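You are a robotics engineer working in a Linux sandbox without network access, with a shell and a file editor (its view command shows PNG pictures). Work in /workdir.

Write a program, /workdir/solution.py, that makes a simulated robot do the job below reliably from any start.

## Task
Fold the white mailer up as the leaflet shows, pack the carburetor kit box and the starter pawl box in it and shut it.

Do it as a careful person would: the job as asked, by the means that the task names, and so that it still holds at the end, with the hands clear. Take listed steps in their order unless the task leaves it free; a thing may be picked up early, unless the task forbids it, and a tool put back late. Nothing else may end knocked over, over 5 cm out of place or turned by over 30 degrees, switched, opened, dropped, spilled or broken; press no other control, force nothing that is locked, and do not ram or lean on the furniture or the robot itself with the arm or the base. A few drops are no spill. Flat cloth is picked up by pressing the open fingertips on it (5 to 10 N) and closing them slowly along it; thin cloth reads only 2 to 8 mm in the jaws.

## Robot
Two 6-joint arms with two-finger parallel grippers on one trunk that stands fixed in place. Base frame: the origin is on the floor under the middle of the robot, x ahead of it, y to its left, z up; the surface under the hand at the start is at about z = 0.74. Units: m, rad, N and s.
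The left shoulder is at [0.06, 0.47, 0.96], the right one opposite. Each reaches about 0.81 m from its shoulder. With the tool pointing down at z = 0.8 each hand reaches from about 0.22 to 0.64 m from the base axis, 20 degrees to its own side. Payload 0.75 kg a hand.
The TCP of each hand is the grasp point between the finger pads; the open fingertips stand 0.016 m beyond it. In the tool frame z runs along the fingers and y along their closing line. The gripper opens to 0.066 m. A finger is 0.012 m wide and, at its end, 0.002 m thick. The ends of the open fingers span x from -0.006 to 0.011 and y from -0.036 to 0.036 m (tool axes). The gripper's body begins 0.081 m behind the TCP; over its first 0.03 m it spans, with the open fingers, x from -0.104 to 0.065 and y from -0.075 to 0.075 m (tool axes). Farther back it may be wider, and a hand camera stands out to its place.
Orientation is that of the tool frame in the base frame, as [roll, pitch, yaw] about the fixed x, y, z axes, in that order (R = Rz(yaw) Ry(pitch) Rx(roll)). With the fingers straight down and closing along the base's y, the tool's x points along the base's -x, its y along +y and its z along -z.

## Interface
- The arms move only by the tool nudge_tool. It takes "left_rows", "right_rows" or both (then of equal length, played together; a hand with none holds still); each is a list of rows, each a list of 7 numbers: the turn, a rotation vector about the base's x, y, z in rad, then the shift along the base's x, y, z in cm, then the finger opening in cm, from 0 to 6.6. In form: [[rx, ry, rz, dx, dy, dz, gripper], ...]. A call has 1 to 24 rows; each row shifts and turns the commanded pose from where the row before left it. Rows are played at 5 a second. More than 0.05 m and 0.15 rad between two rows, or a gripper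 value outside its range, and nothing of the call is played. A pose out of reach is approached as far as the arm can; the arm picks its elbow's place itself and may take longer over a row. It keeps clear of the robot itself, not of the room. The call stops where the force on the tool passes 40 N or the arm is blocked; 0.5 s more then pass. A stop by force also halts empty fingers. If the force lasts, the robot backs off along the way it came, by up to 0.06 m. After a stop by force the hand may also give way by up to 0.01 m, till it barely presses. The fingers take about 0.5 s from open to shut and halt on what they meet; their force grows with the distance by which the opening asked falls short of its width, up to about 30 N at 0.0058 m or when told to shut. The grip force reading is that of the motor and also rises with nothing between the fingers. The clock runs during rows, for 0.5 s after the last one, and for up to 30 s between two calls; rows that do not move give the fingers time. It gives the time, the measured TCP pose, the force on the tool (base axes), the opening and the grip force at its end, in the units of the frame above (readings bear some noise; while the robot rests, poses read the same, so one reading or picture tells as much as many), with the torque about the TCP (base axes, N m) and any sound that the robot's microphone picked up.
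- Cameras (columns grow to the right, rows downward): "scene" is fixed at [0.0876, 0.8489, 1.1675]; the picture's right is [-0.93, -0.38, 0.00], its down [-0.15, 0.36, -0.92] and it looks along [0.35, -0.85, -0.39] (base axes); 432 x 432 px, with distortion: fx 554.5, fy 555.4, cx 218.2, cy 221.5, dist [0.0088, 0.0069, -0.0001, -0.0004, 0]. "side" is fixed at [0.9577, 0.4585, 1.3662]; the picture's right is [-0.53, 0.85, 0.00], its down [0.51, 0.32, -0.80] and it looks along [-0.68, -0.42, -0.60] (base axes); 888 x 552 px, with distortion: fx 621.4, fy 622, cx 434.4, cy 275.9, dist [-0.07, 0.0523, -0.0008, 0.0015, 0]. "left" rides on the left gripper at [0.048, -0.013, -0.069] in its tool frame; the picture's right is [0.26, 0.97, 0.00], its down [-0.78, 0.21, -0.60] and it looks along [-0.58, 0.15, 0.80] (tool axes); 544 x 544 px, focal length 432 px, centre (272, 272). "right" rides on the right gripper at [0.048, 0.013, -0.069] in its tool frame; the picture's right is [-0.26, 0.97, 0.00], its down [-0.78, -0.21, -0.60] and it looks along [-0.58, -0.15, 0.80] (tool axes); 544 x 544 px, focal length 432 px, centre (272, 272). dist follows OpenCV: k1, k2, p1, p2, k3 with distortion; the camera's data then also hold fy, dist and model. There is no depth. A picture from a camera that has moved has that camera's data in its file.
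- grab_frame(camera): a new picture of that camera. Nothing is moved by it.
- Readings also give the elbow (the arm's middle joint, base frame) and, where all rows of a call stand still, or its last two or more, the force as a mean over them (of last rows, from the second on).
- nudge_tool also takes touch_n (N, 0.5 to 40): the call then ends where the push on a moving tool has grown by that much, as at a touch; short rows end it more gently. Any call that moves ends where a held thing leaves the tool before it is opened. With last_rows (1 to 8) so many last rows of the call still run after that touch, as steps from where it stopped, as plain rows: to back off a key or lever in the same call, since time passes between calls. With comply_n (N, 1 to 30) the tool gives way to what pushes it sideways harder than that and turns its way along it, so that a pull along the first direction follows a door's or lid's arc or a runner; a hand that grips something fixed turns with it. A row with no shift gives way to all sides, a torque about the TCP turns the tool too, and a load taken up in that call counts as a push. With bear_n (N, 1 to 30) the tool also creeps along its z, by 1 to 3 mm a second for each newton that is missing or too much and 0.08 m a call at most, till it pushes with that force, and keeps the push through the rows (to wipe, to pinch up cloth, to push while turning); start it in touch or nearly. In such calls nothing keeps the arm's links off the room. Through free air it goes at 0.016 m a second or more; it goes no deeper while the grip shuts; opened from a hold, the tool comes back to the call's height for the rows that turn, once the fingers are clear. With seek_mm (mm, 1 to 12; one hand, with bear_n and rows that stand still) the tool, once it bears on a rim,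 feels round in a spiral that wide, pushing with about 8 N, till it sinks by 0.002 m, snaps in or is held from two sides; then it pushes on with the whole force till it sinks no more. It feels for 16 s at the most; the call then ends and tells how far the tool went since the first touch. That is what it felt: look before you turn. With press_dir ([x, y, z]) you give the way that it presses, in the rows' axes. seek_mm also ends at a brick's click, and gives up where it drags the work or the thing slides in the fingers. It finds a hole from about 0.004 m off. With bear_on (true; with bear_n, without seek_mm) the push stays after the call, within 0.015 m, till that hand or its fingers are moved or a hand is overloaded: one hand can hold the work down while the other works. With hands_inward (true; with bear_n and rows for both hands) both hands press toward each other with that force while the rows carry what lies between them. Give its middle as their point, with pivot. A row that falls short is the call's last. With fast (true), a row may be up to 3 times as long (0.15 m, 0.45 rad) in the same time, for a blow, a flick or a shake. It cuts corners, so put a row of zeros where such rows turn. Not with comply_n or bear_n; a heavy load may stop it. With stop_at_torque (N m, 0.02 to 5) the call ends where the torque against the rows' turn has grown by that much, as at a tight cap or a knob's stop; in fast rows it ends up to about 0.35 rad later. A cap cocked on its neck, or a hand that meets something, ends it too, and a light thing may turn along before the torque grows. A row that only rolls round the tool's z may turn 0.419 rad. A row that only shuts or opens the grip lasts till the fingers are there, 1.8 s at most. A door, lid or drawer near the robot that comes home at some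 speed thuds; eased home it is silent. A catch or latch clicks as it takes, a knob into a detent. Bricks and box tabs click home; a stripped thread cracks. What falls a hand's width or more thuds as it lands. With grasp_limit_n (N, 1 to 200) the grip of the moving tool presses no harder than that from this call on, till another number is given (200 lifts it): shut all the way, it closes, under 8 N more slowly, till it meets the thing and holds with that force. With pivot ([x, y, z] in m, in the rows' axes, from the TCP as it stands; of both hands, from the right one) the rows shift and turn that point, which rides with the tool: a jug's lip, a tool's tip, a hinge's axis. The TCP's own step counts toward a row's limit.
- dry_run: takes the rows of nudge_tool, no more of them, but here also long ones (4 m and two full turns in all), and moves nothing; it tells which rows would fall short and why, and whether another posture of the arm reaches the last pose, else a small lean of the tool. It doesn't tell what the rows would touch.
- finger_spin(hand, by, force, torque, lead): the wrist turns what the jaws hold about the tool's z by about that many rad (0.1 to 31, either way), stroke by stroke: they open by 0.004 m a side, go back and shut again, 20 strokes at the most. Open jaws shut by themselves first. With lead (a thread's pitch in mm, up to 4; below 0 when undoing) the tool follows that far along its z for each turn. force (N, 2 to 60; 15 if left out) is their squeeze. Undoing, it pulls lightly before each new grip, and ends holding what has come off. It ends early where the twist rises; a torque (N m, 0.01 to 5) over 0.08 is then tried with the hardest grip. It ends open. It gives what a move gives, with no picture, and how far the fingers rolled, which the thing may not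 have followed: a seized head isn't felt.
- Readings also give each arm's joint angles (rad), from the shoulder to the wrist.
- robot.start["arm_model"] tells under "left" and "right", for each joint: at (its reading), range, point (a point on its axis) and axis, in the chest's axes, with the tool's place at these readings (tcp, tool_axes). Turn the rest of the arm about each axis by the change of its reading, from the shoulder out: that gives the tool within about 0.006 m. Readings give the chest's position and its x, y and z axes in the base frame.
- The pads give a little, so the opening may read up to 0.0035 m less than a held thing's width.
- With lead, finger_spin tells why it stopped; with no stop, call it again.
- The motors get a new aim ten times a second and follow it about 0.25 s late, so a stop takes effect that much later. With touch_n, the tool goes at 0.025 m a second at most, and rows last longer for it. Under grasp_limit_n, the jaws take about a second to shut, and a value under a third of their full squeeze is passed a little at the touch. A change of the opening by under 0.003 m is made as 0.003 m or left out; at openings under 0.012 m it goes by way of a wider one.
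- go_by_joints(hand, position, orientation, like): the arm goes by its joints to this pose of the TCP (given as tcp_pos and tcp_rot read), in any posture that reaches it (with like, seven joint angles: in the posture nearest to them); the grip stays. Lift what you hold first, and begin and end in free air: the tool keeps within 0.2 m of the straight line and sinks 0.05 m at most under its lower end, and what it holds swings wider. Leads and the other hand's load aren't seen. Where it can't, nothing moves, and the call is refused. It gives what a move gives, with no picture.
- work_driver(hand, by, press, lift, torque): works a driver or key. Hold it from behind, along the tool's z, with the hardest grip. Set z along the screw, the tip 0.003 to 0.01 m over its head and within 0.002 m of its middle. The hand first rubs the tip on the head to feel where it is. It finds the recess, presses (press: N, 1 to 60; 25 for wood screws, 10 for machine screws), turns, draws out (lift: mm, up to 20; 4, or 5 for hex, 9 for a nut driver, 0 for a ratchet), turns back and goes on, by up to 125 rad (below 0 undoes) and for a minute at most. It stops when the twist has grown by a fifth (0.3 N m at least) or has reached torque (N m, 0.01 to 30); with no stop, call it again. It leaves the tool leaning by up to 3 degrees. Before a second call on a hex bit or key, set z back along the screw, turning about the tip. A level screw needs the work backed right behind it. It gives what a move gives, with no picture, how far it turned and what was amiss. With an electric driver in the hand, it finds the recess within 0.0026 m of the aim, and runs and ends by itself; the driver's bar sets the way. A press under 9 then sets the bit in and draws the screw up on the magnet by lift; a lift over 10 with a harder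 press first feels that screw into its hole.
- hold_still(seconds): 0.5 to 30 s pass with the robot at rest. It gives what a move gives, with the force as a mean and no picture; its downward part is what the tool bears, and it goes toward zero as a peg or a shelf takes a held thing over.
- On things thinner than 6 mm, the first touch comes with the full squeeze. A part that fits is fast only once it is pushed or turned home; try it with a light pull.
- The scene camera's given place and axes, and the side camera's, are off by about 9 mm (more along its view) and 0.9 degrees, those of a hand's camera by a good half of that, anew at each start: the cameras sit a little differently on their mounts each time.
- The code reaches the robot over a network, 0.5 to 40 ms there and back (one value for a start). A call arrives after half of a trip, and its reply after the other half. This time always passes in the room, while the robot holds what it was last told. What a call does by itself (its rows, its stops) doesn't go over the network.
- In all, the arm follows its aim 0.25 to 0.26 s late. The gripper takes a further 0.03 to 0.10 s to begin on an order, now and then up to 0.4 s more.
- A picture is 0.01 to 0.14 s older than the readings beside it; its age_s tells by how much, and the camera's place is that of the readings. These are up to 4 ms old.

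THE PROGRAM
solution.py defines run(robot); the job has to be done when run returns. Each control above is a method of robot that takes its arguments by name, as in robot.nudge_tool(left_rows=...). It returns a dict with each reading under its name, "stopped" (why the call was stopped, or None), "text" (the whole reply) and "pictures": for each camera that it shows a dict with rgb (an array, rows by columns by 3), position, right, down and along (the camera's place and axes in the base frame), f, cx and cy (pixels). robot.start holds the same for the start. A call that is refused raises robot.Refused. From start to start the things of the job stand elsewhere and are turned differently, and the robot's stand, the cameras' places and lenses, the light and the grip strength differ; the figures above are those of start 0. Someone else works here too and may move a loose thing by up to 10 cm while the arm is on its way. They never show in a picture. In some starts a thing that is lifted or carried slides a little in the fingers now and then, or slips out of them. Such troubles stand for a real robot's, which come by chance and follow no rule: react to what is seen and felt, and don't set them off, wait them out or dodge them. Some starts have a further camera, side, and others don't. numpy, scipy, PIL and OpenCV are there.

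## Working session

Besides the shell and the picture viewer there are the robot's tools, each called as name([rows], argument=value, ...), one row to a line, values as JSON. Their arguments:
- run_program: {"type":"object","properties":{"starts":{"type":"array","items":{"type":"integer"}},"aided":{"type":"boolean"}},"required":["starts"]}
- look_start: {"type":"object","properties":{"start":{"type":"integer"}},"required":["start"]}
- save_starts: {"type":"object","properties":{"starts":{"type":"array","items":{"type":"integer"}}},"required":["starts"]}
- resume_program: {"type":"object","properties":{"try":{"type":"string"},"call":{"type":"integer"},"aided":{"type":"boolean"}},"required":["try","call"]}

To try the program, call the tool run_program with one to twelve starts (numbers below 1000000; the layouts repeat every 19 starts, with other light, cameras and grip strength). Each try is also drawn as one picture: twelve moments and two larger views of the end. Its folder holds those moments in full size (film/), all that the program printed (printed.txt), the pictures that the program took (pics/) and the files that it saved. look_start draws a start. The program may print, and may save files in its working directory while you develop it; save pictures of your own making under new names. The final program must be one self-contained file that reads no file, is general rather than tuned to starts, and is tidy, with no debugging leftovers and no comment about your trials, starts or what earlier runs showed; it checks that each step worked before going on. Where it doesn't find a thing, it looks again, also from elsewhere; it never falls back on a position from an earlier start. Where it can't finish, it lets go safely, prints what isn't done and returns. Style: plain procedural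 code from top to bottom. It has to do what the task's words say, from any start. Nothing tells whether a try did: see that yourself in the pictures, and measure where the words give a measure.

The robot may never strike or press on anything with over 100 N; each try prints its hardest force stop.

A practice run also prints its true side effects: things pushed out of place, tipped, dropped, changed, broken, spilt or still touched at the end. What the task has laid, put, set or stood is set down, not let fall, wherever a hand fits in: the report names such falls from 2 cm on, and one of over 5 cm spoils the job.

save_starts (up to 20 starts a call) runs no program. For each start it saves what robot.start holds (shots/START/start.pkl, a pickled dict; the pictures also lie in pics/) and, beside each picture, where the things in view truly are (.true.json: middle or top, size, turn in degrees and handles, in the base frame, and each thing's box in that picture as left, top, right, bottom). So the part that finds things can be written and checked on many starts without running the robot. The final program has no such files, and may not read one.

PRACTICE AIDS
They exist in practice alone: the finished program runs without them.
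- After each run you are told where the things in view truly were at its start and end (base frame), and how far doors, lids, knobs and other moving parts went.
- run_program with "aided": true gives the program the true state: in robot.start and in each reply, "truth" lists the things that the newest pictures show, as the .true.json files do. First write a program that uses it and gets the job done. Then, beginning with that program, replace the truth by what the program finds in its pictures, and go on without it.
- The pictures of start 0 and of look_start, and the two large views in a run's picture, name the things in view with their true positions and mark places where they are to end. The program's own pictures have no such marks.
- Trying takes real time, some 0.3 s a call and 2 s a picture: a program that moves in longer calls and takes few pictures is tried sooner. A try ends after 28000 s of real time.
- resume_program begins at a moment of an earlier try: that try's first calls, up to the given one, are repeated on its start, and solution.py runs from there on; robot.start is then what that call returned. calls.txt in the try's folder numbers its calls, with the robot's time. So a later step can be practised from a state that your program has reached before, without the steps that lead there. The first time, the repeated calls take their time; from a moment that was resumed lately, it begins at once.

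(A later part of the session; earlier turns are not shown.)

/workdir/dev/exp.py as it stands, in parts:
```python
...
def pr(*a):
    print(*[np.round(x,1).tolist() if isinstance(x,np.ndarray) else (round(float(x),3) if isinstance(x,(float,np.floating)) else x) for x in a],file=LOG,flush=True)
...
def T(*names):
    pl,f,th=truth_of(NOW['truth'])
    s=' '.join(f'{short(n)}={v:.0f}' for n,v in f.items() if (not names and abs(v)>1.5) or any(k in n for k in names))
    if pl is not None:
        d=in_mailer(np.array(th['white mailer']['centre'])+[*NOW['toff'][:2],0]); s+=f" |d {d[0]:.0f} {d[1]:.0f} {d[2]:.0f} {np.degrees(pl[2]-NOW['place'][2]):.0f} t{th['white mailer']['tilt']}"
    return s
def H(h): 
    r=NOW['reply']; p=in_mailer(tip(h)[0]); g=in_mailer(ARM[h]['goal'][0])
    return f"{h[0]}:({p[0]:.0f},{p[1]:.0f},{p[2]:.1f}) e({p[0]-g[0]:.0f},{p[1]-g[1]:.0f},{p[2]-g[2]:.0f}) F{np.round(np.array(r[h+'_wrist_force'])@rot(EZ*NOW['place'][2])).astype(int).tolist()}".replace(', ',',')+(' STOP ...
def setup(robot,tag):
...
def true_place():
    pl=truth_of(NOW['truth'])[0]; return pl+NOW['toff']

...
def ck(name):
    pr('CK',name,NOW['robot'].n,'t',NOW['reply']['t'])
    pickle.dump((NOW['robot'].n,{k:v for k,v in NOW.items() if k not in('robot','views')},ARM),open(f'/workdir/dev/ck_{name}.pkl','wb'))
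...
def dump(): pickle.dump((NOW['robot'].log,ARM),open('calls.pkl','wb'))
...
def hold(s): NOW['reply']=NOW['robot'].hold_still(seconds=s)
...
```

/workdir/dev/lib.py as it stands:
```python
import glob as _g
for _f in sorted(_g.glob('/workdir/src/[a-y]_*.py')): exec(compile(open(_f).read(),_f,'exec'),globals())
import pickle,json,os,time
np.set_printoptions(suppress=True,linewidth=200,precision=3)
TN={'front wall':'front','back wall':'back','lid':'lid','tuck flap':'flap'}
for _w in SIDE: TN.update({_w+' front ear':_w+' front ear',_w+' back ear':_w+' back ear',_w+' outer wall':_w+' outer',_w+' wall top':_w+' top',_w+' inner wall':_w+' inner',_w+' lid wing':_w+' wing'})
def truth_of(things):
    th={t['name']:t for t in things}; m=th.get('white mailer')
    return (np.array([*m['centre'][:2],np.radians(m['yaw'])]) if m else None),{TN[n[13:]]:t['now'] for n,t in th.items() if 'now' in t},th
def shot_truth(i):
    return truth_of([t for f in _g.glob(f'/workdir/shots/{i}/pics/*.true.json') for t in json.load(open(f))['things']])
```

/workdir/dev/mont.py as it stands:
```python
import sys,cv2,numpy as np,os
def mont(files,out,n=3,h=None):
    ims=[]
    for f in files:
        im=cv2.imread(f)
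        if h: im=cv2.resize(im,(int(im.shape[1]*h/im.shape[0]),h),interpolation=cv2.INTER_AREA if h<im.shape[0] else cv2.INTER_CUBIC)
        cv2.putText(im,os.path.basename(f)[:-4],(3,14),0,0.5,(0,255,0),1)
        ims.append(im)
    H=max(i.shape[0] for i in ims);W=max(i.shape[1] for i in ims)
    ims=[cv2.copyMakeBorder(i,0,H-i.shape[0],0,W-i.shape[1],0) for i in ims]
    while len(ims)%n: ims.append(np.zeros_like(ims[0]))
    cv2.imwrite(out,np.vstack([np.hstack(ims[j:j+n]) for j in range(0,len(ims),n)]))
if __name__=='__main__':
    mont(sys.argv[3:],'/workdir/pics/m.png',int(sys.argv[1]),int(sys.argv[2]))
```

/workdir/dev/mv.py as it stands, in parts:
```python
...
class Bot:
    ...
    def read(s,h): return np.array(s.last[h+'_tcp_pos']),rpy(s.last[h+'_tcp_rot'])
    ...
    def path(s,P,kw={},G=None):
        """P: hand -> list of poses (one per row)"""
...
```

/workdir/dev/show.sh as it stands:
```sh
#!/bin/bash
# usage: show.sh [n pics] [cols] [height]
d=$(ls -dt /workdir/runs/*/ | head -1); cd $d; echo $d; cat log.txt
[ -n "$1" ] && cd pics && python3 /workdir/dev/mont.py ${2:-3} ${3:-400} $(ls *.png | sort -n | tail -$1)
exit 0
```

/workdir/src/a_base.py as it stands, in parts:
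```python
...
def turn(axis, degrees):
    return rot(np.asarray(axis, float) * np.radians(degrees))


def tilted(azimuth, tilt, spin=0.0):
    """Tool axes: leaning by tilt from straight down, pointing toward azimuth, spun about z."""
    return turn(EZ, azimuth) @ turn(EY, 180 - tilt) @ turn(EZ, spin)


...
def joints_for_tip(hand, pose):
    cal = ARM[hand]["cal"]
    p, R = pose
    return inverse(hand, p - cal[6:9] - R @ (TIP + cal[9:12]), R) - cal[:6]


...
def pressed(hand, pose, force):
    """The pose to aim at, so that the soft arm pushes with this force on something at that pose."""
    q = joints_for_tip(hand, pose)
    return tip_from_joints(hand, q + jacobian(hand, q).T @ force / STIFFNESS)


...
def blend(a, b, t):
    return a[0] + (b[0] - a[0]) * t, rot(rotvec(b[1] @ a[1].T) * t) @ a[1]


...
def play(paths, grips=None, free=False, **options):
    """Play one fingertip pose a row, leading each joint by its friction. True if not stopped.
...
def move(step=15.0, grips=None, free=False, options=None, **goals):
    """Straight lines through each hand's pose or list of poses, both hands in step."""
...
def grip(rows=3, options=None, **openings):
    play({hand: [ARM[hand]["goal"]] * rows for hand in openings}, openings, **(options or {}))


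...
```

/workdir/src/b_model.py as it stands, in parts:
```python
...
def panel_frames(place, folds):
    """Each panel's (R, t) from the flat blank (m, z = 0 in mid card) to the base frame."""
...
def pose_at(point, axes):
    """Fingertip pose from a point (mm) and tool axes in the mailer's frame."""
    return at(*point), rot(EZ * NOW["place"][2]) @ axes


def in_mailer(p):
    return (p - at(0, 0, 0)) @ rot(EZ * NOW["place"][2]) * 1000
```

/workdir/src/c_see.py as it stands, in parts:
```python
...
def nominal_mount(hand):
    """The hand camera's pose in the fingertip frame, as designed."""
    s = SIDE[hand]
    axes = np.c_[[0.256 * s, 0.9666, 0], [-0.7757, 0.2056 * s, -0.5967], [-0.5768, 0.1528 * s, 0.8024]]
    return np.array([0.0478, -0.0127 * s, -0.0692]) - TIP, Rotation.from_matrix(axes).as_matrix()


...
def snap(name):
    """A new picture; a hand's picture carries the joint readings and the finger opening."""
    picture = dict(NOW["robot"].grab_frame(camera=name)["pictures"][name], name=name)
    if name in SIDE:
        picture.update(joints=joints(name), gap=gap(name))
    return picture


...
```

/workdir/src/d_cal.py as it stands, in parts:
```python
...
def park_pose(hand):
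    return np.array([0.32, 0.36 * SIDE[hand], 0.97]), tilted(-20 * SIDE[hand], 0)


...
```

View /workdir/pics/m.png

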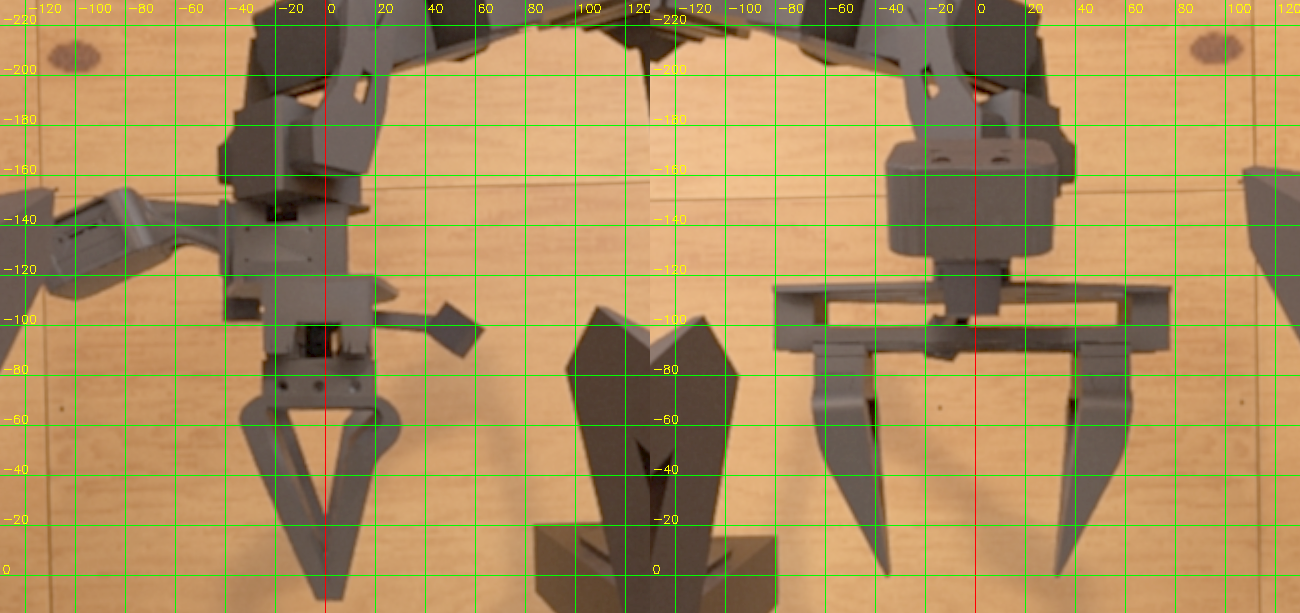

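```bash
cd /workdir; cat > src/f_fold.py <<'E'


# ---------------------------------------------------------------- hands on the mailer

def spot(hand, point, axes, finger=0.0):
    """A pose given for the mailer's right side, mirrored for the left hand.

    The point (mm) lies by finger from the middle of the jaws, along their closing line.
    """
    point = np.array(point, float) - axes[:, 1] * finger
    if hand == "left":
        point, axes = point * [-1, 1, 1], np.diag([-1, 1, 1]) @ axes @ np.diag([1, -1, 1])
    return pose_at(point, axes)


def raised(pose, height):
    return pose[0] + EZ * height / 1000, pose[1]


def hold_down(hand, x, y, axes, opening=0.0, force=12.0):
    """Press the card on the table with the fingertips."""
    pose = spot(hand, (x, y, 4), axes)
    fly(grips={hand: opening}, **{hand: raised(pose, 90)})
    move(free=True, **{hand: [raised(pose, 20), raised(pose, 8)]})
    move(step=4, **{hand: [pose, pressed(hand, pose, -EZ * force)]})
    ARM[hand]["held"] = pose


def let_go(hand, height=90):
    move(step=20, **{hand: [raised(ARM[hand]["held"], 10), raised(ARM[hand]["held"], height)]})


def pry(hand, edge, inward, spin, way):
    """Set one open finger on the table against a panel's edge, push, and draw the edge up.

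    way: pairs of (mm inward of the edge, height) for the finger's end.
    """
    axes, along = tilted(inward, 10, spin), turn(EZ, inward)[:, 0]

    def at_edge(depth, height):
        return spot(hand, np.r_[edge, height] + along * depth, axes, -OPEN / 2 * np.sign(spin))

    fly(grips={hand: OPEN}, **{hand: at_edge(-4, 70)})
    move(free=True, **{hand: at_edge(-4, 15)})
    move(step=4, free=True, **{hand: at_edge(-4, 7)})
    move(step=4, **{hand: at_edge(-4, -0.8)})
    trace("down", hand)
    move(step=3, **{hand: [at_edge(9, -0.4)] + [at_edge(9, -0.4)] * 3})
    trace("in", hand)
    move(step=4, **{hand: [at_edge(7, 4)] + [at_edge(*point) for point in way]})
    trace("up", hand)
    move(step=8, **{hand: [at_edge(-10, way[-1][1]), at_edge(-10, 70)]})
    trace("out", hand)


def on_arc(x, hinge, radius, angle, behind=1.4):
    """A point on the outer face of a wall that turns about the level line Y = hinge."""
    c, s = np.cos(np.radians(angle)), np.sin(np.radians(angle))
    return x, hinge + np.sign(hinge) * (radius * c + behind * s), 1.4 + radius * s - behind * c


def raise_back(over=103):
    low, high = tilted(180, 55, 90), turn(EX, 15) @ tilted(180, 50, 180)

    def behind_lid(x, angle):
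        axes = blend((EZ, low), (EZ, high), angle / 105)[1]
        return spot("right", on_arc(x, 51.5, 125, angle), axes, -OPEN / 2)

    fly(grips={"right": OPEN}, right=raised(behind_lid(150, 3), 50))
    move(free=True, step=10, right=behind_lid(150, 3))
    move(step=8, right=[behind_lid(95, 3.3), behind_lid(80, 10), behind_lid(62, 18)])
    trace("under", "right")
    move(step=10, right=[behind_lid(62, a) for a in np.linspace(30, over, 7)])
    trace("over", "right")
    end = behind_lid(62, 70)
    move(step=10, right=[behind_lid(62, 85), end, (end[0] - end[1][:, 2] * 0.09, end[1])])
    trace("out", "right")
E
cat >> dev/exp.py <<'E'
def trace(tag,*hands):
    pr(' ',tag,*[H(h) for h in hands],T())
lib.trace=trace
def look(cam='side'):
    snap(cam); NOW['place']=true_place()
E
cat > solution.py <<'E'
import sys
sys.path.insert(0,'/workdir/dev')
from exp import *
def run(robot):
    setup(robot,'15')
    look('scene')
    hold_down('left',30,178,tilted(150,30,90)); trace('hold','left')
    pry('right',(136,178),180,90,[(8,15),(18,30),(24,33)])
    let_go('left')
    hold_down('left',70,-68,tilted(180,20,0),OPEN); trace('hold','left')
    look()
    raise_back()
    hold(10); look(); trace('rest')
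    fly(right=park_pose('right'))
    let_go('left')
    ck('back')
    hold_down('left',10,-15,tilted(180,30,-90)); trace('hold','left')
    look()
    pry('right',(25,-120.5),90,90,[(8,15),(18,32),(24,38)])
    look()
    dump()
E
```

```text
(no output)
```

run_program(starts=[15], aided=true)

```text
start 15: the program ran to its end; ended at 92 s after 40 calls; force stops 0; side effects: parts mailer is still touched; picture: runs/016_start15/film.png
truly, at the start (base frame, m): white mailer middle [0.347, -0.027, 0.741], turned -86.0 degrees; carburetor kit box middle [0.329, 0.338, 0.749], turned 42.0 degrees; white mailer inside top [0.351, -0.026, 0.743], turned -86.0 degrees; starter pawl box middle [0.292, -0.367, 0.75], turned -39.0 degrees; white mailer right wall top middle [0.358, -0.187, 0.741], turned to -0.0 degrees (shut 90.0, open 0.0); white mailer right outer wall middle [0.356, -0.149, 0.741], turned to -0.0 degrees (shut 90.0, open 0.0); white mailer right inner wall middle [0.361, -0.224, 0.741], turned to -0.0 degrees (shut 90.0, open 0.0); white mailer right back ear middle [0.439, -0.128, 0.741], turned to 0.0 degrees (shut 90.0, open 0.0); white mailer right front ear middle [0.27, -0.14, 0.741], turned to -0.0 degrees (shut 90.0, open 0.0); white mailer right lid wing middle [0.523, -0.117, 0.741], turned to 0.0 degrees (shut 90.0, open 0.0); white mailer left wall top middle [0.335, 0.134, 0.741], turned to -0.0 degrees (shut 90.0, open 0.0); white mailer left inner wall middle [0.333, 0.171, 0.741], turned to -0.0 degrees (shut 90.0, open 0.0); white mailer left outer wall middle [0.338, 0.096, 0.741], turned to -0.0 degrees (shut 90.0, open 0.0); white mailer back wall middle [0.433, -0.02, 0.741], turned to -0.0 degrees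 (shut 90.0, open 0.0); white mailer left front ear middle [0.255, 0.075, 0.741], turned to -0.0 degrees (shut 90.0, open 0.0); white mailer front wall middle [0.261, -0.033, 0.741], turned to 0.0 degrees (shut 90.0, open 0.0)
truly, at the end (base frame, m): white mailer middle [0.348, -0.023, 0.741], turned -86.0 degrees; carburetor kit box middle [0.329, 0.338, 0.749], turned 42.0 degrees; white mailer inside top [0.352, -0.023, 0.743], turned -86.0 degrees; starter pawl box middle [0.292, -0.367, 0.75], turned -39.0 degrees; white mailer front wall middle [0.262, -0.029, 0.742], turned to 0.0 degrees (shut 90.0, open 0.0); white mailer left outer wall middle [0.339, 0.1, 0.742], turned to 0.0 degrees (shut 90.0, open 0.0); white mailer back wall middle [0.434, -0.017, 0.742], turned to 0.0 degrees (shut 90.0, open 0.0); white mailer left front ear middle [0.256, 0.079, 0.742], turned to 0.0 degrees (shut 90.0, open 0.0); white mailer right front ear middle [0.271, -0.136, 0.742], turned to 0.0 degrees (shut 90.0, open 0.0); white mailer left back ear middle [0.425, 0.091, 0.742], turned to 0.0 degrees (shut 90.0, open 0.0); white mailer left wall top middle [0.336, 0.138, 0.742], turned to -0.0 degrees (shut 90.0, open 0.0); white mailer right outer wall middle [0.357, -0.146, 0.742], turned to 0.0 degrees (shut 90.0, open 0.0); white mailer right back ear middle [0.44, -0.124, 0.742], turned to 0.0 degrees (shut 90.0, open 0.0); white mailer left inner wall middle [0.334, 0.174, 0.742], turned to -0.0 degrees (shut 90.0, open 0.0); white mailer right wall top middle [0.359, -0.183, 0.742], turned to 0.0 degrees (shut 90.0, open 0.0); white mailer lid middle [0.518, -0.011, 0.742], turned to -0.0 degrees (shut 90.0, open 0.0)
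truly, parts that move: white mailer right wall top turns from 90 (shut) to 0 (open) degrees: -0 at the start, -0 to -0 on the way, 0 at the end; white mailer right outer wall turns from 90 (shut) to 0 (open) degrees: -0 at the start, -0 to -0 on the way, 0 at the end; white mailer right inner wall turns from 90 (shut) to 0 (open) degrees: -0 at the start, -0 to -0 on the way, -0 at the end; white mailer right back ear turns from 90 (shut) to 0 (open) degrees: 0 at the start, 0 to 0 on the way, 0 at the end; white mailer right front ear turns from 90 (shut) to 0 (open) degrees: -0 at the start, -0 to -0 on the way, 0 at the end; white mailer right lid wing turns from 90 (shut) to 0 (open) degrees: 0 at the start, 0 to 1.2 on the way, 1.2 at the end; white mailer left wall top turns from 90 (shut) to 0 (open) degrees: -0 at the start, -0 to -0 on the way, -0 at the end; white mailer left inner wall turns from 90 (shut) to 0 (open) degrees: -0 at the start, -0 to -0 on the way, -0 at the end
```

```bash
cd /workdir; dev/show.sh 4 2 450
```

```text
/workdir/runs/016_start15/
  hold l:(-32,175,1.1) e(9,9,24) F[1,1,12]  |d 0 0 2 0 t0
  down r:(109,177,5.4) e(1,-1,0) F[2,-4,5]  |d 0 0 2 0 t0
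  in r:(104,179,5.0) e(9,1,-0) F[8,-11,4]  |d 0 0 2 0 t0
  up r:(79,177,39.0) e(-0,-1,0) F[6,-10,1]  |d 0 0 2 0 t0
  out r:(116,177,69.3) e(3,-1,-6) F[0,0,-4]  |d 0 0 2 0 t0
  hold l:(-69,-69,4.8) e(12,5,15) F[2,0,12]  |d -1 -1 2 0 t0
  under r:(43,177,62.5) e(-1,-2,-3) F[1,2,-4]  |d 0 0 2 0 t0
  over r:(57,58,132.8) e(-4,2,0) F[-3,6,-3]  |d 0 0 2 0 t0
  out r:(125,114,189.5) e(1,3,0) F[-3,7,-2]  |d 0 0 2 0 t0
  rest  |d 0 0 2 0 t0
CK back 28 t 69.8
  hold l:(-11,-17,2.8) e(10,5,18) F[1,2,14]  |d -1 -1 1 0 t0
  down r:(25,-92,30.2) e(0,0,0) F[0,1,2]  |d 0 0 1 0 t0
  in r:(23,-86,18.7) e(0,0,0) F[6,-4,5]  |d 0 0 1 0 t0
  up r:(21,-77,33.3) e(-4,-13,-10) F[3,-8,-9]  |d -2 3 1 0 t0
  out r:(19,-93,75.8) e(-6,5,0) F[0,0,-4]  |d -2 3 1 0 t0
```

View /workdir/pics/m.png

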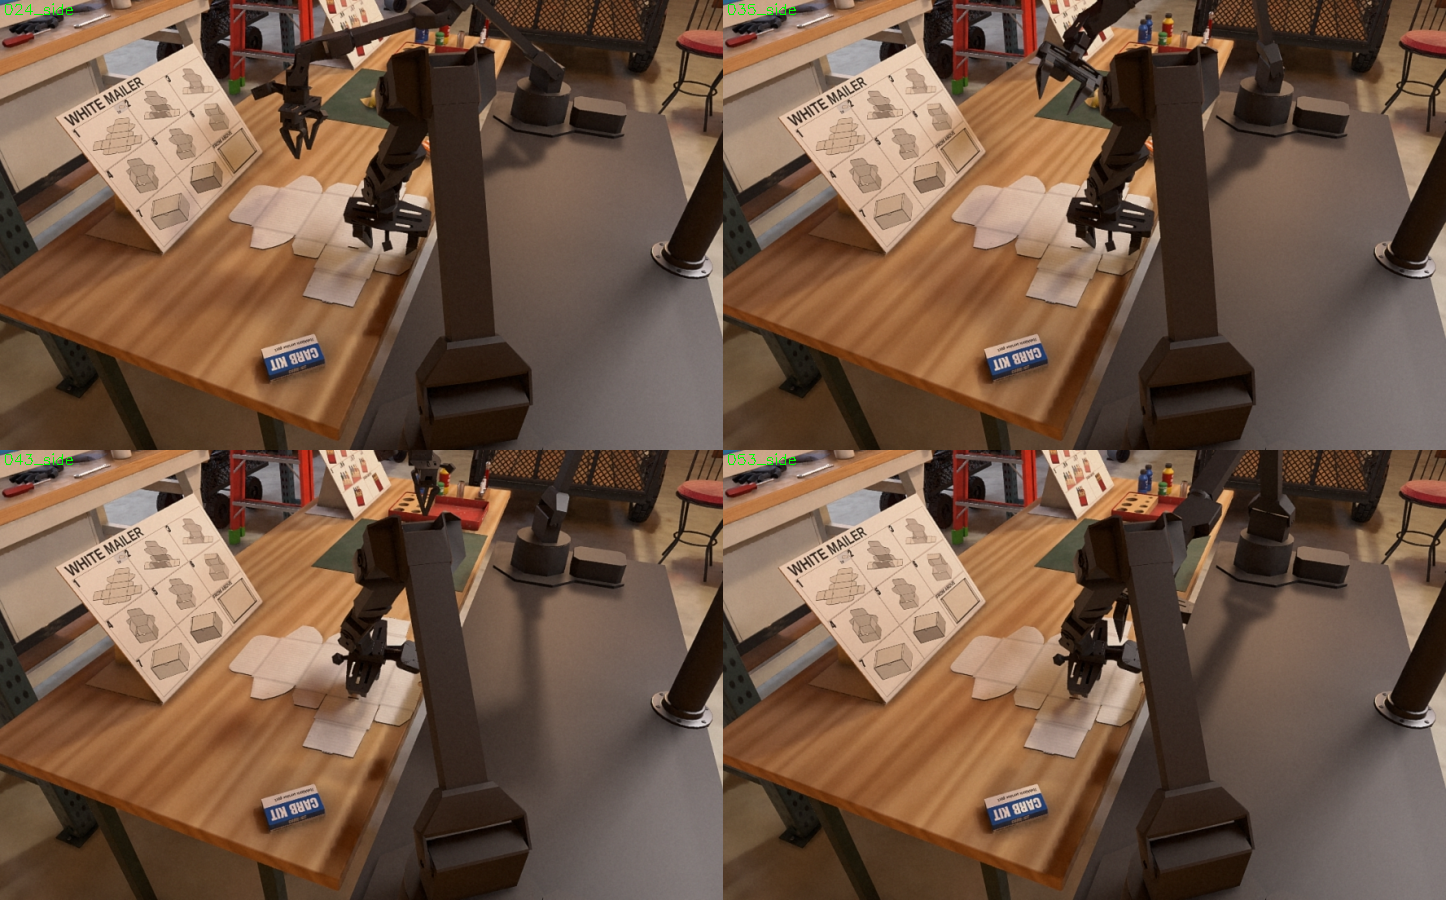

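```bash
cd /workdir; cat > dev/clear.py <<'E'
from lib import *
from scipy.spatial import ConvexHull
import itertools
def box(x,y,z): return np.array(list(itertools.product(x,y,z)),float)
def parts(hand,gap):
    P={}
    for s in(-1,1):
        f=[[x,s*(gap/2+y),z] for z,xs,ys in((0,(-5,5),(0,2.3)),(-50,(-24,18),(5,25)),(-62,(-30,26),(6,28)),(-92,(-23,18),(7,28))) for x in xs for y in ys]
        P['f+' if s>0 else 'f-']=np.array(f,float)
    c=-13*SIDE[hand]
    P.update(rail=box((-24,26),(-77,77),(-90,-117)),cam=box((20,63),(c-12,c+12),(-87,-109)),block=box((-115,-40),(-35,35),(-110,-155)),motor=box((-42,20),(-38,38),(-117,-230)))
    return P
_c={}
def hulls(hand,gap):
    k=(hand,round(gap))
    if k not in _c:
        out={}
        for n,v in parts(hand,gap).items():
            h=ConvexHull(v); pts=[a+(b-a)*t for s in h.simplices for a,b in itertools.combinations(v[s],2) for t in np.linspace(0,1,9)]
            out[n]=(np.unique(np.round(h.equations,5),axis=0),np.unique(np.round(pts,1),axis=0))
        _c[k]=out
    return _c[k]
PP={}
for n,(_,_,_,poly) in PANELS.items():
    poly=np.array(poly,np.float32); lo,hi=poly.min(0),poly.max(0)
    g=[(x,y) for x in np.arange(lo[0],hi[0],5) for y in np.arange(lo[1],hi[1],5) if cv2.pointPolygonTest(poly,(float(x),float(y)),False)>0]
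    g+=[a+(b-a)*t for a,b in zip(poly,np.roll(poly,-1,0)) for t in np.linspace(0,1,int(np.linalg.norm(b-a)/3)+2)]
    PP[n]=np.c_[np.array(g),np.zeros(len(g))]/1000
def sd(pts,pose,eq): 
    l=(pts-pose[0])@pose[1]*1000; return (l@eq[:,:3].T+eq[:,3]).max(1).min()
def clearance(poses,gaps,place=None,folds=None,skip=()):
    out={}
    def put(k,v): out[k]=min(out.get(k,1e9),v)
    W={h:{n:poses[h][0]+p/1000@poses[h][1].T for n,(e,p) in hulls(h,gaps[h]).items()} for h in poses}
    for h in poses:
        for n,p in W[h].items():
            if n[0]!='f': put(f'{h[0]}.{n}/table',(p[:,2].min()-TABLE)*1000)
            put(f'{h[0]}.{n}/platform',np.maximum(p[:,0]-0.17,p[:,2]-0.825).min()*1000)
    if len(poses)==2:
        for a,b in(('left','right'),('right','left')):
            for n,(e,_) in hulls(a,gaps[a]).items():
                for m,p in W[b].items(): put(f'l.{n}/r.{m}' if a=='left' else f'l.{m}/r.{n}',sd(p,poses[a],e))
    if folds is not None:
        for name,(R,t) in panel_frames(place,folds).items():
            pts=PP[name]@R.T+t
            for h in poses:
                for n,(e,_) in hulls(h,gaps[h]).items():
                    if n[0]=='f' and pts[:,2].max()<TABLE+0.003: continue
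                    put(f'{h[0]}.{n}/{name}',sd(pts,poses[h],e)-1.4)
    return out
def qinfo(h,pose):
    q=joints_for_tip(h,pose); return f"{h[0]}q[{q[2]:.1f} {q[3]:.1f} {q[4]:.1f} {q[5]:.1f}]"
def report(tag,poses,gaps,folds,limit=12):
    c=clearance(poses,gaps,NOW['place'],folds)
    print(tag,*[qinfo(h,p) for h,p in poses.items()],' '.join(f'{k}={v:.0f}' for k,v in sorted(c.items(),key=lambda kv:kv[1])[:7] if v<limit))
def offline(x=0.36,y=0,yaw=-90):
    for h in SIDE: ARM[h]=dict(cal=np.zeros(15),mount=nominal_mount(h))
    NOW['place']=np.array([x,y,np.radians(yaw)])
E
cat > dev/d1.py <<'E'
from clear import *
def edge(e,inward,spin,d,h,hand='right'):
    ax=tilted(inward,10,spin); return spot(hand,np.r_[e,h]+turn(EZ,inward)[:,0]*d,ax,-33*np.sign(spin))
offline(0.30)
print('wing')
for ax,x in((tilted(150,30,90),30),(tilted(150,20,90),50),(tilted(150,10,90),60)):
  for d,h in((-4,0),(24,33)):
    report('',dict(left=spot('left',(x,178,4),ax),right=edge((136,178),180,90,d,h)),dict(left=0,right=66),{})
offline(0.375)
print('front')
F={'back':85,'right wing':15}
for nm,ax,x,y in(('a',tilted(180,30,-90),10,-15),('b',tilted(180,40,-90),20,-15),('c',tilted(180,40,90),20,0),('d',tilted(150,40,90),15,20),('e',tilted(150,40,-90),15,20),('f',tilted(135,45,0),10,30),('g',tilted(135,45,180),10,30),('h',tilted(150,45,180),10,20)):
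  for spin in(90,-90):
    for d,h in((24,38),):
      report(nm+str(spin),dict(left=spot('left',(x,y,4),ax),right=edge((25,-120.5),90,spin,d,h)),dict(left=0,right=66),F)
E
cd dev; python3 d1.py
```

```text
wing
 lq[1.4 0.3 0.4 1.0] rq[1.2 0.2 1.0 0.6] 
 lq[1.4 0.3 0.4 1.0] rq[1.1 0.2 1.1 0.6] 
 lq[1.3 0.2 0.7 1.2] rq[1.2 0.2 1.0 0.6] 
 lq[1.3 0.2 0.7 1.2] rq[1.1 0.2 1.1 0.6] 
 lq[1.1 0.1 1.0 1.2] rq[1.2 0.2 1.0 0.6] 
 lq[1.1 0.1 1.0 1.2] rq[1.1 0.2 1.1 0.6] 
front
a90 lq[1.6 0.7 0.5 -2.9] rq[1.4 -0.2 0.9 2.8] l.rail/r.f+=-10 l.rail/r.rail=-1 l.motor/r.cam=2 l.block/r.cam=4 l.cam/back=7 l.cam/left back ear=8 l.cam/lid=8
a-90 lq[1.6 0.7 0.5 -2.9] rq[1.4 -0.2 1.0 -0.3] l.rail/r.f-=-11 l.motor/r.block=-8 l.block/r.block=-8 l.rail/r.rail=1 l.cam/back=7 l.cam/left back ear=8 l.cam/lid=8
b90 lq[1.7 1.3 0.5 2.8] rq[1.4 -0.2 0.9 2.8] l.cam/left back ear=6 l.cam/back=7 l.cam/lid=8 l.cam/left wing=8
b-90 lq[1.7 1.3 0.5 2.8] rq[1.4 -0.2 1.0 -0.3] l.block/r.block=3 l.cam/left back ear=6 l.motor/r.block=6 l.cam/back=7 l.cam/lid=8 l.cam/left wing=8 l.rail/r.block=12
c90 lq[1.7 1.2 0.5 -0.3] rq[1.4 -0.2 0.9 2.8] l.block/left wing=-23 l.block/lid=-10 l.block/left back ear=3
c-90 lq[1.7 1.2 0.5 -0.3] rq[1.4 -0.2 1.0 -0.3] l.block/left wing=-23 l.block/lid=-10 l.block/left back ear=3
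d90 lq[1.8 1.8 0.1 -0.4] rq[1.4 -0.2 0.9 2.8] l.block/left wing=-23 l.block/lid=7 l.rail/r.rail=10 l.rail/r.f+=11 l.rail/lid=12
d-90 lq[1.8 1.8 0.1 -0.4] rq[1.4 -0.2 1.0 -0.3] l.block/left wing=-23 l.motor/r.block=2 l.block/lid=7 l.rail/r.f-=9 l.rail/r.rail=11 l.rail/lid=12
e90 lq[1.8 1.9 0.1 2.7] rq[1.4 -0.2 0.9 2.8] l.block/r.cam=-7 l.block/r.rail=4 l.block/r.f-=6 l.cam/left back ear=7 l.cam/left wing=9 l.motor/r.cam=10 l.cam/back=10
e-90 lq[1.8 1.9 0.1 2.7] rq[1.4 -0.2 1.0 -0.3] l.motor/r.block=-15 l.block/r.block=1 l.block/r.f+=5 l.block/r.rail=6 l.cam/left back ear=7 l.block/r.motor=7 l.cam/left wing=9
f90 lq[1.8 -2.4 0.2 2.5] rq[1.4 -0.2 0.9 2.8] l.block/r.rail=-4 l.motor/r.cam=2 l.rail/left wing=4 l.block/lid=4 l.block/r.cam=5 l.block/r.f+=6 l.block/flap=7
f-90 lq[1.8 -2.4 0.2 2.5] rq[1.4 -0.2 1.0 -0.3] l.motor/r.block=-23 l.block/r.rail=-3 l.block/r.f-=4 l.rail/left wing=4 l.block/lid=4 l.block/r.block=5 l.block/flap=7
g90 lq[1.8 -2.4 0.2 -0.6] rq[1.4 -0.2 0.9 2.8] l.block/left front ear=-2 l.block/table=0 l.block/left outer=1 l.rail/left wing=3 l.block/front=6 l.rail/r.f+=9 l.rail/left back ear=9
g-90 lq[1.8 -2.4 0.2 -0.6] rq[1.4 -0.2 1.0 -0.3] l.motor/r.block=-12 l.block/left front ear=-2 l.block/table=0 l.block/left outer=1 l.rail/left wing=3 l.block/front=6 l.rail/r.f-=9
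h90 lq[1.8 2.6 0.2 0.4] rq[1.4 -0.2 0.9 2.8] l.rail/left wing=-4 l.block/left outer=-2 l.block/left front ear=-2 l.block/left top=-2 l.block/left inner=-2 l.block/table=0 l.rail/left back ear=1
h-90 lq[1.8 2.6 0.2 0.4] rq[1.4 -0.2 1.0 -0.3] l.rail/left wing=-4 l.block/left outer=-2 l.block/left front ear=-2 l.block/left top=-2 l.block/left inner=-2 l.block/table=0 l.rail/left back ear=1
```

```bash
cd /workdir; cat > src/f_fold.py <<'E'


# ---------------------------------------------------------------- hands on the mailer

def spot(hand, point, axes, finger=0.0):
    """A pose given for the mailer's right side, mirrored for the left hand.

    The point (mm) lies by finger from the middle of the jaws, along their closing line.
    """
    point = np.array(point, float) - axes[:, 1] * finger
    if hand == "left":
        point, axes = point * [-1, 1, 1], np.diag([-1, 1, 1]) @ axes @ np.diag([1, -1, 1])
    return pose_at(point, axes)


def raised(pose, height):
    return pose[0] + EZ * height / 1000, pose[1]


def drawn_back(pose, distance):
    return pose[0] - pose[1][:, 2] * distance / 1000, pose[1]


def touch_down(hand, pose):
    """Lower the hand to this pose, and on until it is held up. How much higher (mm) that was."""
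    move(free=True, **{hand: raised(pose, 18)})
    move(step=5, free=True, **{hand: raised(pose, 7)})
    for depth in (2.5, 5, 7.5, 10):
        move(step=4, **{hand: raised(pose, -depth)})
        height = (tip(hand)[0] - pose[0])[2] * 1000
        if height + depth > 2:
            break
    return height


def hold_down(hand, x, y, axes, opening, force=12.0):
    """Press the card on the table with both fingertips."""
    pose = spot(hand, (x, y, 4), axes)
    fly(grips={hand: opening}, **{hand: raised(pose, 70)})
    pose = ARM[hand]["held"] = raised(pose, touch_down(hand, pose))
    move(step=4, **{hand: pressed(hand, pose, -EZ * force)})


def hold_side(hand):
    hold_down(hand, 120, 5, tilted(180, 30, 0), 44)


def let_go(hand, height=70):
    move(step=20, **{hand: [raised(ARM[hand]["held"], 10), raised(ARM[hand]["held"], height)]})


def pry(hand, edge, inward, spin, way):
    """Set one open finger on the table against a panel's edge, push, and draw the edge up.

    way: (mm inward of the edge, height, tilt) for the finger's end.
    """
    def at_edge(depth, height, tilt=10):
        point = np.r_[edge, height] + turn(EZ, inward)[:, 0] * depth
        return spot(hand, point, tilted(inward, tilt, spin), -OPEN / 2 * np.sign(spin))

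    fly(grips={hand: OPEN}, **{hand: at_edge(-4, 70)})
    table = touch_down(hand, at_edge(-4, 0))
    trace("down", hand)
    move(step=3, **{hand: [at_edge(-2, table - 1)] + [at_edge(9, table - 1)] * 4})
    trace("in", hand)
    move(step=5, **{hand: [at_edge(7, table + 4), at_edge(8, 15)] + [at_edge(*point) for point in way]})
    trace("up", hand)


def on_arc(x, hinge, radius, angle, behind=1.4):
    """A point on the outer face of a wall that turns about the level line Y = hinge."""
    c, s = np.cos(np.radians(angle)), np.sin(np.radians(angle))
    return x, hinge + np.sign(hinge) * (radius * c + behind * s), 1.4 + radius * s - behind * c


def pry_wing():
    hold_down("left", 40, 178, tilted(150, 20, 90), 0)
    pry("right", (136, 178), 180, 90, [(18, 32), (24, 36), (-10, 36), (-10, 70)])
    let_go("left")


def raise_back(over=103):
    low, high = tilted(180, 55, 90), turn(EX, 15) @ tilted(180, 50, 180)

    def behind_lid(x, angle):
        axes = blend((EZ, low), (EZ, high), angle / 105)[1]
        return spot("right", on_arc(x, 51.5, 125, angle), axes, -OPEN / 2)

    hold_down("left", 75, -68, tilted(180, 20, 0), OPEN)
    fly(grips={"right": OPEN}, right=raised(behind_lid(150, 3), 50))
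    move(free=True, step=10, right=behind_lid(150, 3))
    move(step=8, right=[behind_lid(95, 3.3), behind_lid(80, 10), behind_lid(62, 18)])
    trace("under", "right")
    move(step=10, right=[behind_lid(62, a) for a in np.linspace(30, over, 7)])
    trace("over", "right")
    move(step=10, right=[behind_lid(62, 85), behind_lid(62, 70), drawn_back(behind_lid(62, 70), 90)])
    trace("out", "right")
    let_go("left")


def raise_front(over=103):
    _, y, z = on_arc(0, -51.5, 48, over)
    pry("right", (25, -120.5), 90, -90, [(18, 32, 12), (40, 42, 25), (y + 120.5, z, 30)])
    axes = tilted(90, 30, -90)
    move(right=[spot("right", (25, -68, z), axes, OPEN / 2), spot("right", (25, -72, 95), axes, OPEN / 2)])
    trace("out", "right")


def fold_ear(hand, end, over=103):
    """Sweep an ear in about its upright crease; end: -1 at the front wall, 1 at the back wall."""
    def by_ear(angle, radius=34):
        c, s = np.cos(np.radians(angle)), np.sin(np.radians(angle))
        return spot(hand, (85 + radius * c + 4 * s, end * (51.5 - radius * s + 4 * c), 28), tilted(180, 45, 0))

    fly(grips={hand: 0}, **{hand: drawn_back(by_ear(-35, 75), 20)})
    move(free=True, **{hand: by_ear(-35, 40)})
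    move(step=7, **{hand: [by_ear(a) for a in np.linspace(0, over, 6)]})
    trace("ear", hand)
    move(**{hand: [by_ear(75), drawn_back(by_ear(75), 70)]})
    trace("out", hand)
E
cat > dev/off.py <<'E'
from clear import *
import lib
F={}; SKIP=[]
def fplay(paths,grips=None,free=False,**o):
    worst={}; qs={h:[] for h in paths}; n=len(next(iter(paths.values())))
    for i in range(n):
        for h in paths:
            if grips and h in grips: ARM[h]['grip']=float(np.broadcast_to(grips[h],n)[i])
            ARM[h]['goal']=paths[h][i]; qs[h].append(joints_for_tip(h,paths[h][i]))
        if i%2 and i<n-1: continue
        for k,v in clearance({h:ARM[h]['goal'] if not ARM[h].get('pr') else ARM[h]['held'] for h in SIDE},{h:ARM[h]['grip'] for h in SIDE},NOW['place'],F).items():
            if not(k[2]=='f' and any(s in k for s in SKIP)): worst[k]=min(worst.get(k,1e9),v)
    s=' '.join(f'{k}={v:.0f}' for k,v in sorted(worst.items(),key=lambda kv:kv[1])[:6] if v<LIM[0])
    for h,q in qs.items():
        q=np.array(q)
        if q[:,2].min()<0.55 or abs(q[:,3]).max()>2.3 or q[:,4].min()<0.28 or q[:,4].max()>2 or abs(q[:,5]).max()>2.8: s+=f' {h}Q {q[:,2].min():.2f} {abs(q[:,3]).max():.1f} {q[:,4].min():.2f}-{q[:,4].max():.1f} {abs(q[:,5]).max():.1f}'
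    import inspect
    if s: print('  ',[f'{f.function}:{f.lineno}' for f in inspect.stack()[1:5] if f.function not in('move','fly','<module>')][:2],s)
    return True
LIM=[10]
lib.play=fplay; lib.tip=lambda h:(ARM[h]['goal'][0]+EZ*0.0025,ARM[h]['goal'][1]); lib.trace=lambda *a:None; lib.pressed=lambda h,p,f:p; lib.settle=lambda *a,**k:None
def start(*a):
    offline(*a)
    for h in SIDE: ARM[h].update(goal=park_pose(h),grip=66)
def step(name,folds,skip,f,*a,**k):
    print(name); F.update(folds); SKIP[:]=skip; f(*a,**k)
E
cat > dev/d2.py <<'E'
from off import *
start(0.30)
step('wing',{},['wing'],pry_wing)
step('back',{},['wing'],raise_back)
print('over'); 
for a in(50,80,103):
  low, high = tilted(180, 55, 90), turn(EX, 15) @ tilted(180, 50, 180)
  report(a,dict(left=spot('left',(75,-68,4),tilted(180,20,0)),right=spot("right", on_arc(62, 51.5, 125, a), blend((EZ, low), (EZ, high), a / 105)[1], -33)),dict(left=66,right=66),{'back':a-4,'lid':8,'right wing':15})
start(0.375)
step('hold',{'back':87,'right wing':15},[],hold_side,'left')
step('front',{},['front'],raise_front)
report('frontover',{h:ARM[h]['goal'] if h=='right' else ARM[h]['held'] for h in SIDE},dict(left=44,right=66),dict(F,front=103))
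step('ear',{'front':87},['right front ear'],fold_ear,'right',-1)
step('ear',{'right front ear':88},['right back ear'],fold_ear,'right',1)
step('pry',{'right back ear':88},['inner'],pry,'right',(231.5,22),180,90,[(18,32),(30,40),(-10,40),(-10,70)])
step('go',{'right inner':20,'right top':8},[],let_go,'left')
step('hold',{},[],hold_side,'right')
step('ear',{},['left front ear'],fold_ear,'left',-1)
step('ear',{'left front ear':88},['left back ear'],fold_ear,'left',1)
E
cd dev; python3 d2.py
```

```text
wing
back
   ['touch_down:26', 'hold_down:40'] l.f-/platform=1
   ['touch_down:27', 'hold_down:40'] l.f-/platform=1 l.rail/platform=2
   ['touch_down:29', 'hold_down:40'] l.rail/platform=-8 l.f-/platform=1
   ['hold_down:41', 'raise_back:89'] l.rail/platform=-5 l.f-/platform=1
   ['raise_back:90', 'step:26'] l.rail/platform=-5 l.f-/platform=1
   ['raise_back:91', 'step:26'] l.rail/platform=-5 l.f-/platform=1
   ['raise_back:92', 'step:26'] l.rail/platform=-5 l.f-/platform=1
   ['raise_back:94', 'step:26'] l.rail/platform=-5 l.f-/platform=1
   ['raise_back:96', 'step:26'] l.rail/platform=-5 l.f-/platform=1
   ['let_go:49', 'raise_back:98'] l.f-/platform=1 l.rail/platform=5
over
50 lq[2.0 0.5 0.3 -0.9] rq[1.7 1.4 0.7 0.2] r.f-/right wing=-12 r.f+/flap=-10 l.rail/platform=-5 r.f-/lid=-4 l.f-/platform=1 r.f+/lid=11
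80 lq[2.0 0.5 0.3 -0.9] rq[1.9 1.5 0.6 0.5] r.f-/right wing=-11 l.rail/platform=-5 r.f-/lid=-3 l.f-/platform=1
103 lq[2.0 0.5 0.3 -0.9] rq[2.1 1.7 0.5 0.7] r.f-/right wing=-9 l.rail/platform=-5 r.f-/lid=-2 l.f-/platform=1 r.f-/flap=8 l.rail/left wing=11
hold
   ['hold_down:39', 'hold_side:45'] l.f+/left wing=2
   ['touch_down:26', 'hold_down:40'] l.f+/left wing=0 l.rail/left wing=5 l.f+/left back ear=8
   ['touch_down:27', 'hold_down:40'] l.f+/left back ear=4 l.f+/left wing=7 l.rail/left wing=9
   ['touch_down:29', 'hold_down:40'] l.f+/left back ear=1
   ['hold_down:41', 'hold_side:45'] l.f+/left back ear=2
front
   ['pry:61', 'raise_front:103'] l.f+/left back ear=2
   ['touch_down:26', 'pry:62'] l.f+/left back ear=2
   ['touch_down:27', 'pry:62'] l.f+/left back ear=2
   ['touch_down:29', 'pry:62'] l.f+/left back ear=2
   ['pry:64', 'raise_front:103'] l.f+/left back ear=2
   ['pry:66', 'raise_front:103'] l.f+/left back ear=2 l.block/r.block=6
   ['raise_front:105', 'step:26'] l.f+/left back ear=2
frontover lq[1.9 1.0 0.5 -1.7] rq[1.5 -0.6 1.0 -0.0] l.f-/left front ear=-2 l.f+/left back ear=2
ear
   ['fold_ear:115', 'step:26'] l.f+/left back ear=2
   ['fold_ear:116', 'step:26'] l.f+/left back ear=2
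   ['fold_ear:117', 'step:26'] r.rail/right wing=-2 l.f+/left back ear=2
   ['fold_ear:119', 'step:26'] l.f+/left back ear=2 r.rail/right wing=4
ear
   ['fold_ear:115', 'step:26'] l.f+/left back ear=2
   ['fold_ear:116', 'step:26'] l.f+/left back ear=2
   ['fold_ear:117', 'step:26'] r.block/right wing=-7 r.f-/right wing=-3 r.rail/right wing=-2 r.motor/right wing=-0 l.f+/left back ear=2 r.block/flap=7
   ['fold_ear:119', 'step:26'] r.block/right wing=-4 r.f-/right wing=-3 l.f+/left back ear=2 r.rail/right wing=4 r.motor/right wing=5 r.block/flap=9
pry
   ['pry:61', 'step:26'] l.f+/left back ear=2
   ['touch_down:26', 'pry:62'] l.f+/left back ear=2 r.rail/right wing=6
   ['touch_down:27', 'pry:62'] l.f+/left back ear=2 r.rail/right wing=7
   ['touch_down:29', 'pry:62'] l.f+/left back ear=2 r.rail/right wing=8
   ['pry:64', 'step:26'] r.rail/right wing=-4 l.f+/left back ear=2
   ['pry:66', 'step:26'] r.f+/right wing=-10 r.rail/right wing=-4 l.f+/left back ear=2
go
   ['let_go:49', 'step:26'] l.f+/left wing=1 l.f+/left back ear=5 l.rail/left wing=5
hold
   ['hold_down:39', 'hold_side:45'] r.f-/right wing=-12 l.f+/left wing=2
   ['touch_down:26', 'hold_down:40'] r.f-/right wing=-12 r.block/right wing=2 l.f+/left wing=2 r.motor/right wing=5 r.rail/right wing=7
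   ['touch_down:27', 'hold_down:40'] r.block/right wing=1 l.f+/left wing=2 r.motor/right wing=5 r.f-/right wing=9
   ['touch_down:29', 'hold_down:40'] r.block/right wing=1 l.f+/left wing=2 r.motor/right wing=5 r.cam/right inner=8
   ['hold_down:41', 'hold_side:45'] r.block/right wing=1 l.f+/left wing=2 r.motor/right wing=5 r.cam/right inner=10
ear
   ['fold_ear:115', 'step:26'] r.block/right wing=1 r.motor/right wing=5 r.cam/right inner=10
   ['fold_ear:116', 'step:26'] r.block/right wing=1 r.motor/right wing=5 r.cam/right inner=10
   ['fold_ear:117', 'step:26'] l.rail/left wing=-4 r.block/right wing=1 r.motor/right wing=5 r.cam/right inner=10
   ['fold_ear:119', 'step:26'] r.block/right wing=1 l.rail/left wing=2 r.motor/right wing=5 r.cam/right inner=10
ear
   ['fold_ear:115', 'step:26'] r.block/right wing=1 r.motor/right wing=5 r.cam/right inner=10
   ['fold_ear:116', 'step:26'] r.block/right wing=1 r.motor/right wing=5 r.cam/right inner=10
   ['fold_ear:117', 'step:26'] l.rail/left wing=-4 r.block/right wing=1 l.motor/left wing=2 l.block/left wing=2 r.motor/right wing=5 l.f+/left wing=6
   ['fold_ear:119', 'step:26'] r.block/right wing=1 l.rail/left wing=2 l.block/left wing=3 l.motor/left wing=4 r.motor/right wing=5 l.f+/left wing=8
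```

```bash
cd /workdir; python3 - <<'E'
s=open('src/f_fold.py').read()
a=s.index('def raise_back'); b=s.index('def raise_front')
s=s[:a]+'''def raise_back(over=108, lean=58):
    """Scoop the lid up by its wing, then pinch it and keep it leaning while the back wall comes up."""
    low, high = tilted(180, 55, 90), turn(EX, lean - 90) @ tilted(180, 70, 180)

    def under_lid(x, angle):
        return spot("right", on_arc(x, 51.5, 122, angle), blend((EZ, low), (EZ, high), angle / lean)[1], -OPEN / 2)

    def on_lid(wall, finger=0.0):
        return spot("right", on_arc(60, 51.5, 69.2, wall, 0) + turn(EX, lean)[:, 1] * 53, high, finger)

    hold_down("left", 60, -35, tilted(180, 20, 0), 50)
    fly(grips={"right": OPEN}, right=raised(under_lid(150, 3), 50))
    move(free=True, step=10, right=under_lid(150, 3))
    move(step=8, right=[under_lid(95, 3.3), under_lid(80, 10), under_lid(60, 18)])
    trace("under", "right")
    move(step=10, right=[under_lid(60, angle) for angle in np.linspace(28, lean, 4)])
    trace("lean", "right")
    openings = np.linspace(OPEN, 9, 8)
    play({"right": [on_lid(lean, 1.4 - opening / 2) for opening in openings]}, {"right": openings})
    play({"right": [on_lid(lean)] * 5}, {"right": 0}, grasp_limit_n=15)
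    trace(("pinch", gap("right")), "right")
    move(step=6, right=[on_lid(wall) for wall in np.linspace(lean + 10, over, 5)])
    trace("over", "right")
    move(step=6, right=[on_lid(95), on_lid(85)])
    grip(right=40)
    move(right=drawn_back(on_lid(85), 95))
    trace("out", "right")
    let_go("left")


'''+s[b:]
s=s.replace("return x, hinge + np.sign(hinge) * (radius * c + behind * s), 1.4 + radius * s - behind * c","return np.array([x, hinge + np.sign(hinge) * (radius * c + behind * s), 1.4 + radius * s - behind * c])")
s=s.replace("hold_down(hand, 120, 5, tilted(180, 30, 0), 44)","hold_down(hand, 138, 3, tilted(180, 30, 0), 44)")
s+='''

def drag(hand, place):
    """Slide the mailer to another place under two pressing fingertips."""
    axes = tilted(150, 15, 90)
    hold_down(hand, 10, -12, axes, OPEN, 8)
    start, held = NOW["place"], ARM[hand]["held"]
    point, axes = in_mailer(held[0]), rot(-EZ * start[2]) @ held[1]
    path = []
    for t in np.linspace(0.1, 1, 10):
        NOW["place"] = start + (place - start) * t
        ARM[hand]["held"] = pose_at(point, axes)
        path.append(pressed(hand, ARM[hand]["held"], -EZ * 8))
    move(step=10, **{hand: path + path[-1:] * 3})
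    trace("dragged", hand)
    let_go(hand)
'''
s=s.replace("    axes = tilted(150, 15, 90)\n    hold_down(hand, 10, -12, axes, OPEN, 8)","    hold_down(hand, 10, -12, turn(EX, 12) @ tilted(180, 0, 90), OPEN, 8)")
open('src/f_fold.py','w').write(s)
E
cat > dev/d2.py <<'E'
from off import *
lib.gap=lambda h:0
start(0.31)
step('back',{},['wing'],raise_back)
for b in(58,108):
  high=turn(EX, 58 - 90) @ tilted(180, 70, 180)
  report(b,dict(left=ARM['left']['held'],right=spot("right", on_arc(60, 51.5, 69.2, b, 0) + turn(EX, 58)[:, 1] * 53, high)),dict(left=50,right=3),{'back':b,'lid':58-b})
fly(right=park_pose('right'))
step('drag',{'back':85,'lid':-40,'right wing':15},[],drag,'left',np.array([0.375,0,-np.pi/2]))
step('hold',{},[],hold_side,'left')
step('front',{},['front'],raise_front)
report('frontover',{h:ARM[h]['goal'] if h=='right' else ARM[h]['held'] for h in SIDE},dict(left=44,right=66),dict(F,front=103))
step('ear',{'front':87},['right front ear'],fold_ear,'right',-1)
step('ear',{'right front ear':88},['right back ear'],fold_ear,'right',1)
step('pry',{'right back ear':88},['inner'],pry,'right',(231.5,-18),180,90,[(18,32),(30,40),(-10,40),(-10,70)])
step('go',{'right inner':20,'right top':8},[],let_go,'left')
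step('hold',{},[],hold_side,'right')
step('ear',{},['left front ear'],fold_ear,'left',-1)
step('ear',{'left front ear':88},['left back ear'],fold_ear,'left',1)
E
cd dev; python3 d2.py
```

```text
back
   ['raise_back:97', 'step:26'] r.block/table=7
58 lq[1.9 0.5 0.4 -1.0] rq[1.6 1.6 1.2 1.4] r.f+/lid=0 r.f-/lid=0 r.f+/right wing=1 r.f-/right wing=1 r.rail/right wing=11
108 lq[1.9 0.5 0.4 -1.0] rq[1.9 1.7 1.1 1.2] l.rail/left wing=-3 r.f+/lid=0 r.f-/lid=0 r.f+/right wing=1 r.f-/right wing=1 l.rail/lid=2 l.f+/lid=11
drag
hold
front
frontover lq[1.9 1.0 0.5 -1.8] rq[1.5 -0.6 1.0 -0.0] l.f-/left front ear=7 l.f+/left back ear=11
ear
   ['fold_ear:128', 'step:26'] r.rail/right wing=9
ear
   ['fold_ear:128', 'step:26'] r.rail/right wing=-3
   ['fold_ear:130', 'step:26'] r.rail/right wing=2
pry
go
hold
ear
ear
   ['fold_ear:127', 'step:26'] l.f+/left wing=6 l.f-/left wing=9
   ['fold_ear:128', 'step:26'] l.rail/left wing=-4 l.f+/left wing=7
   ['fold_ear:130', 'step:26'] l.rail/left wing=-1
```

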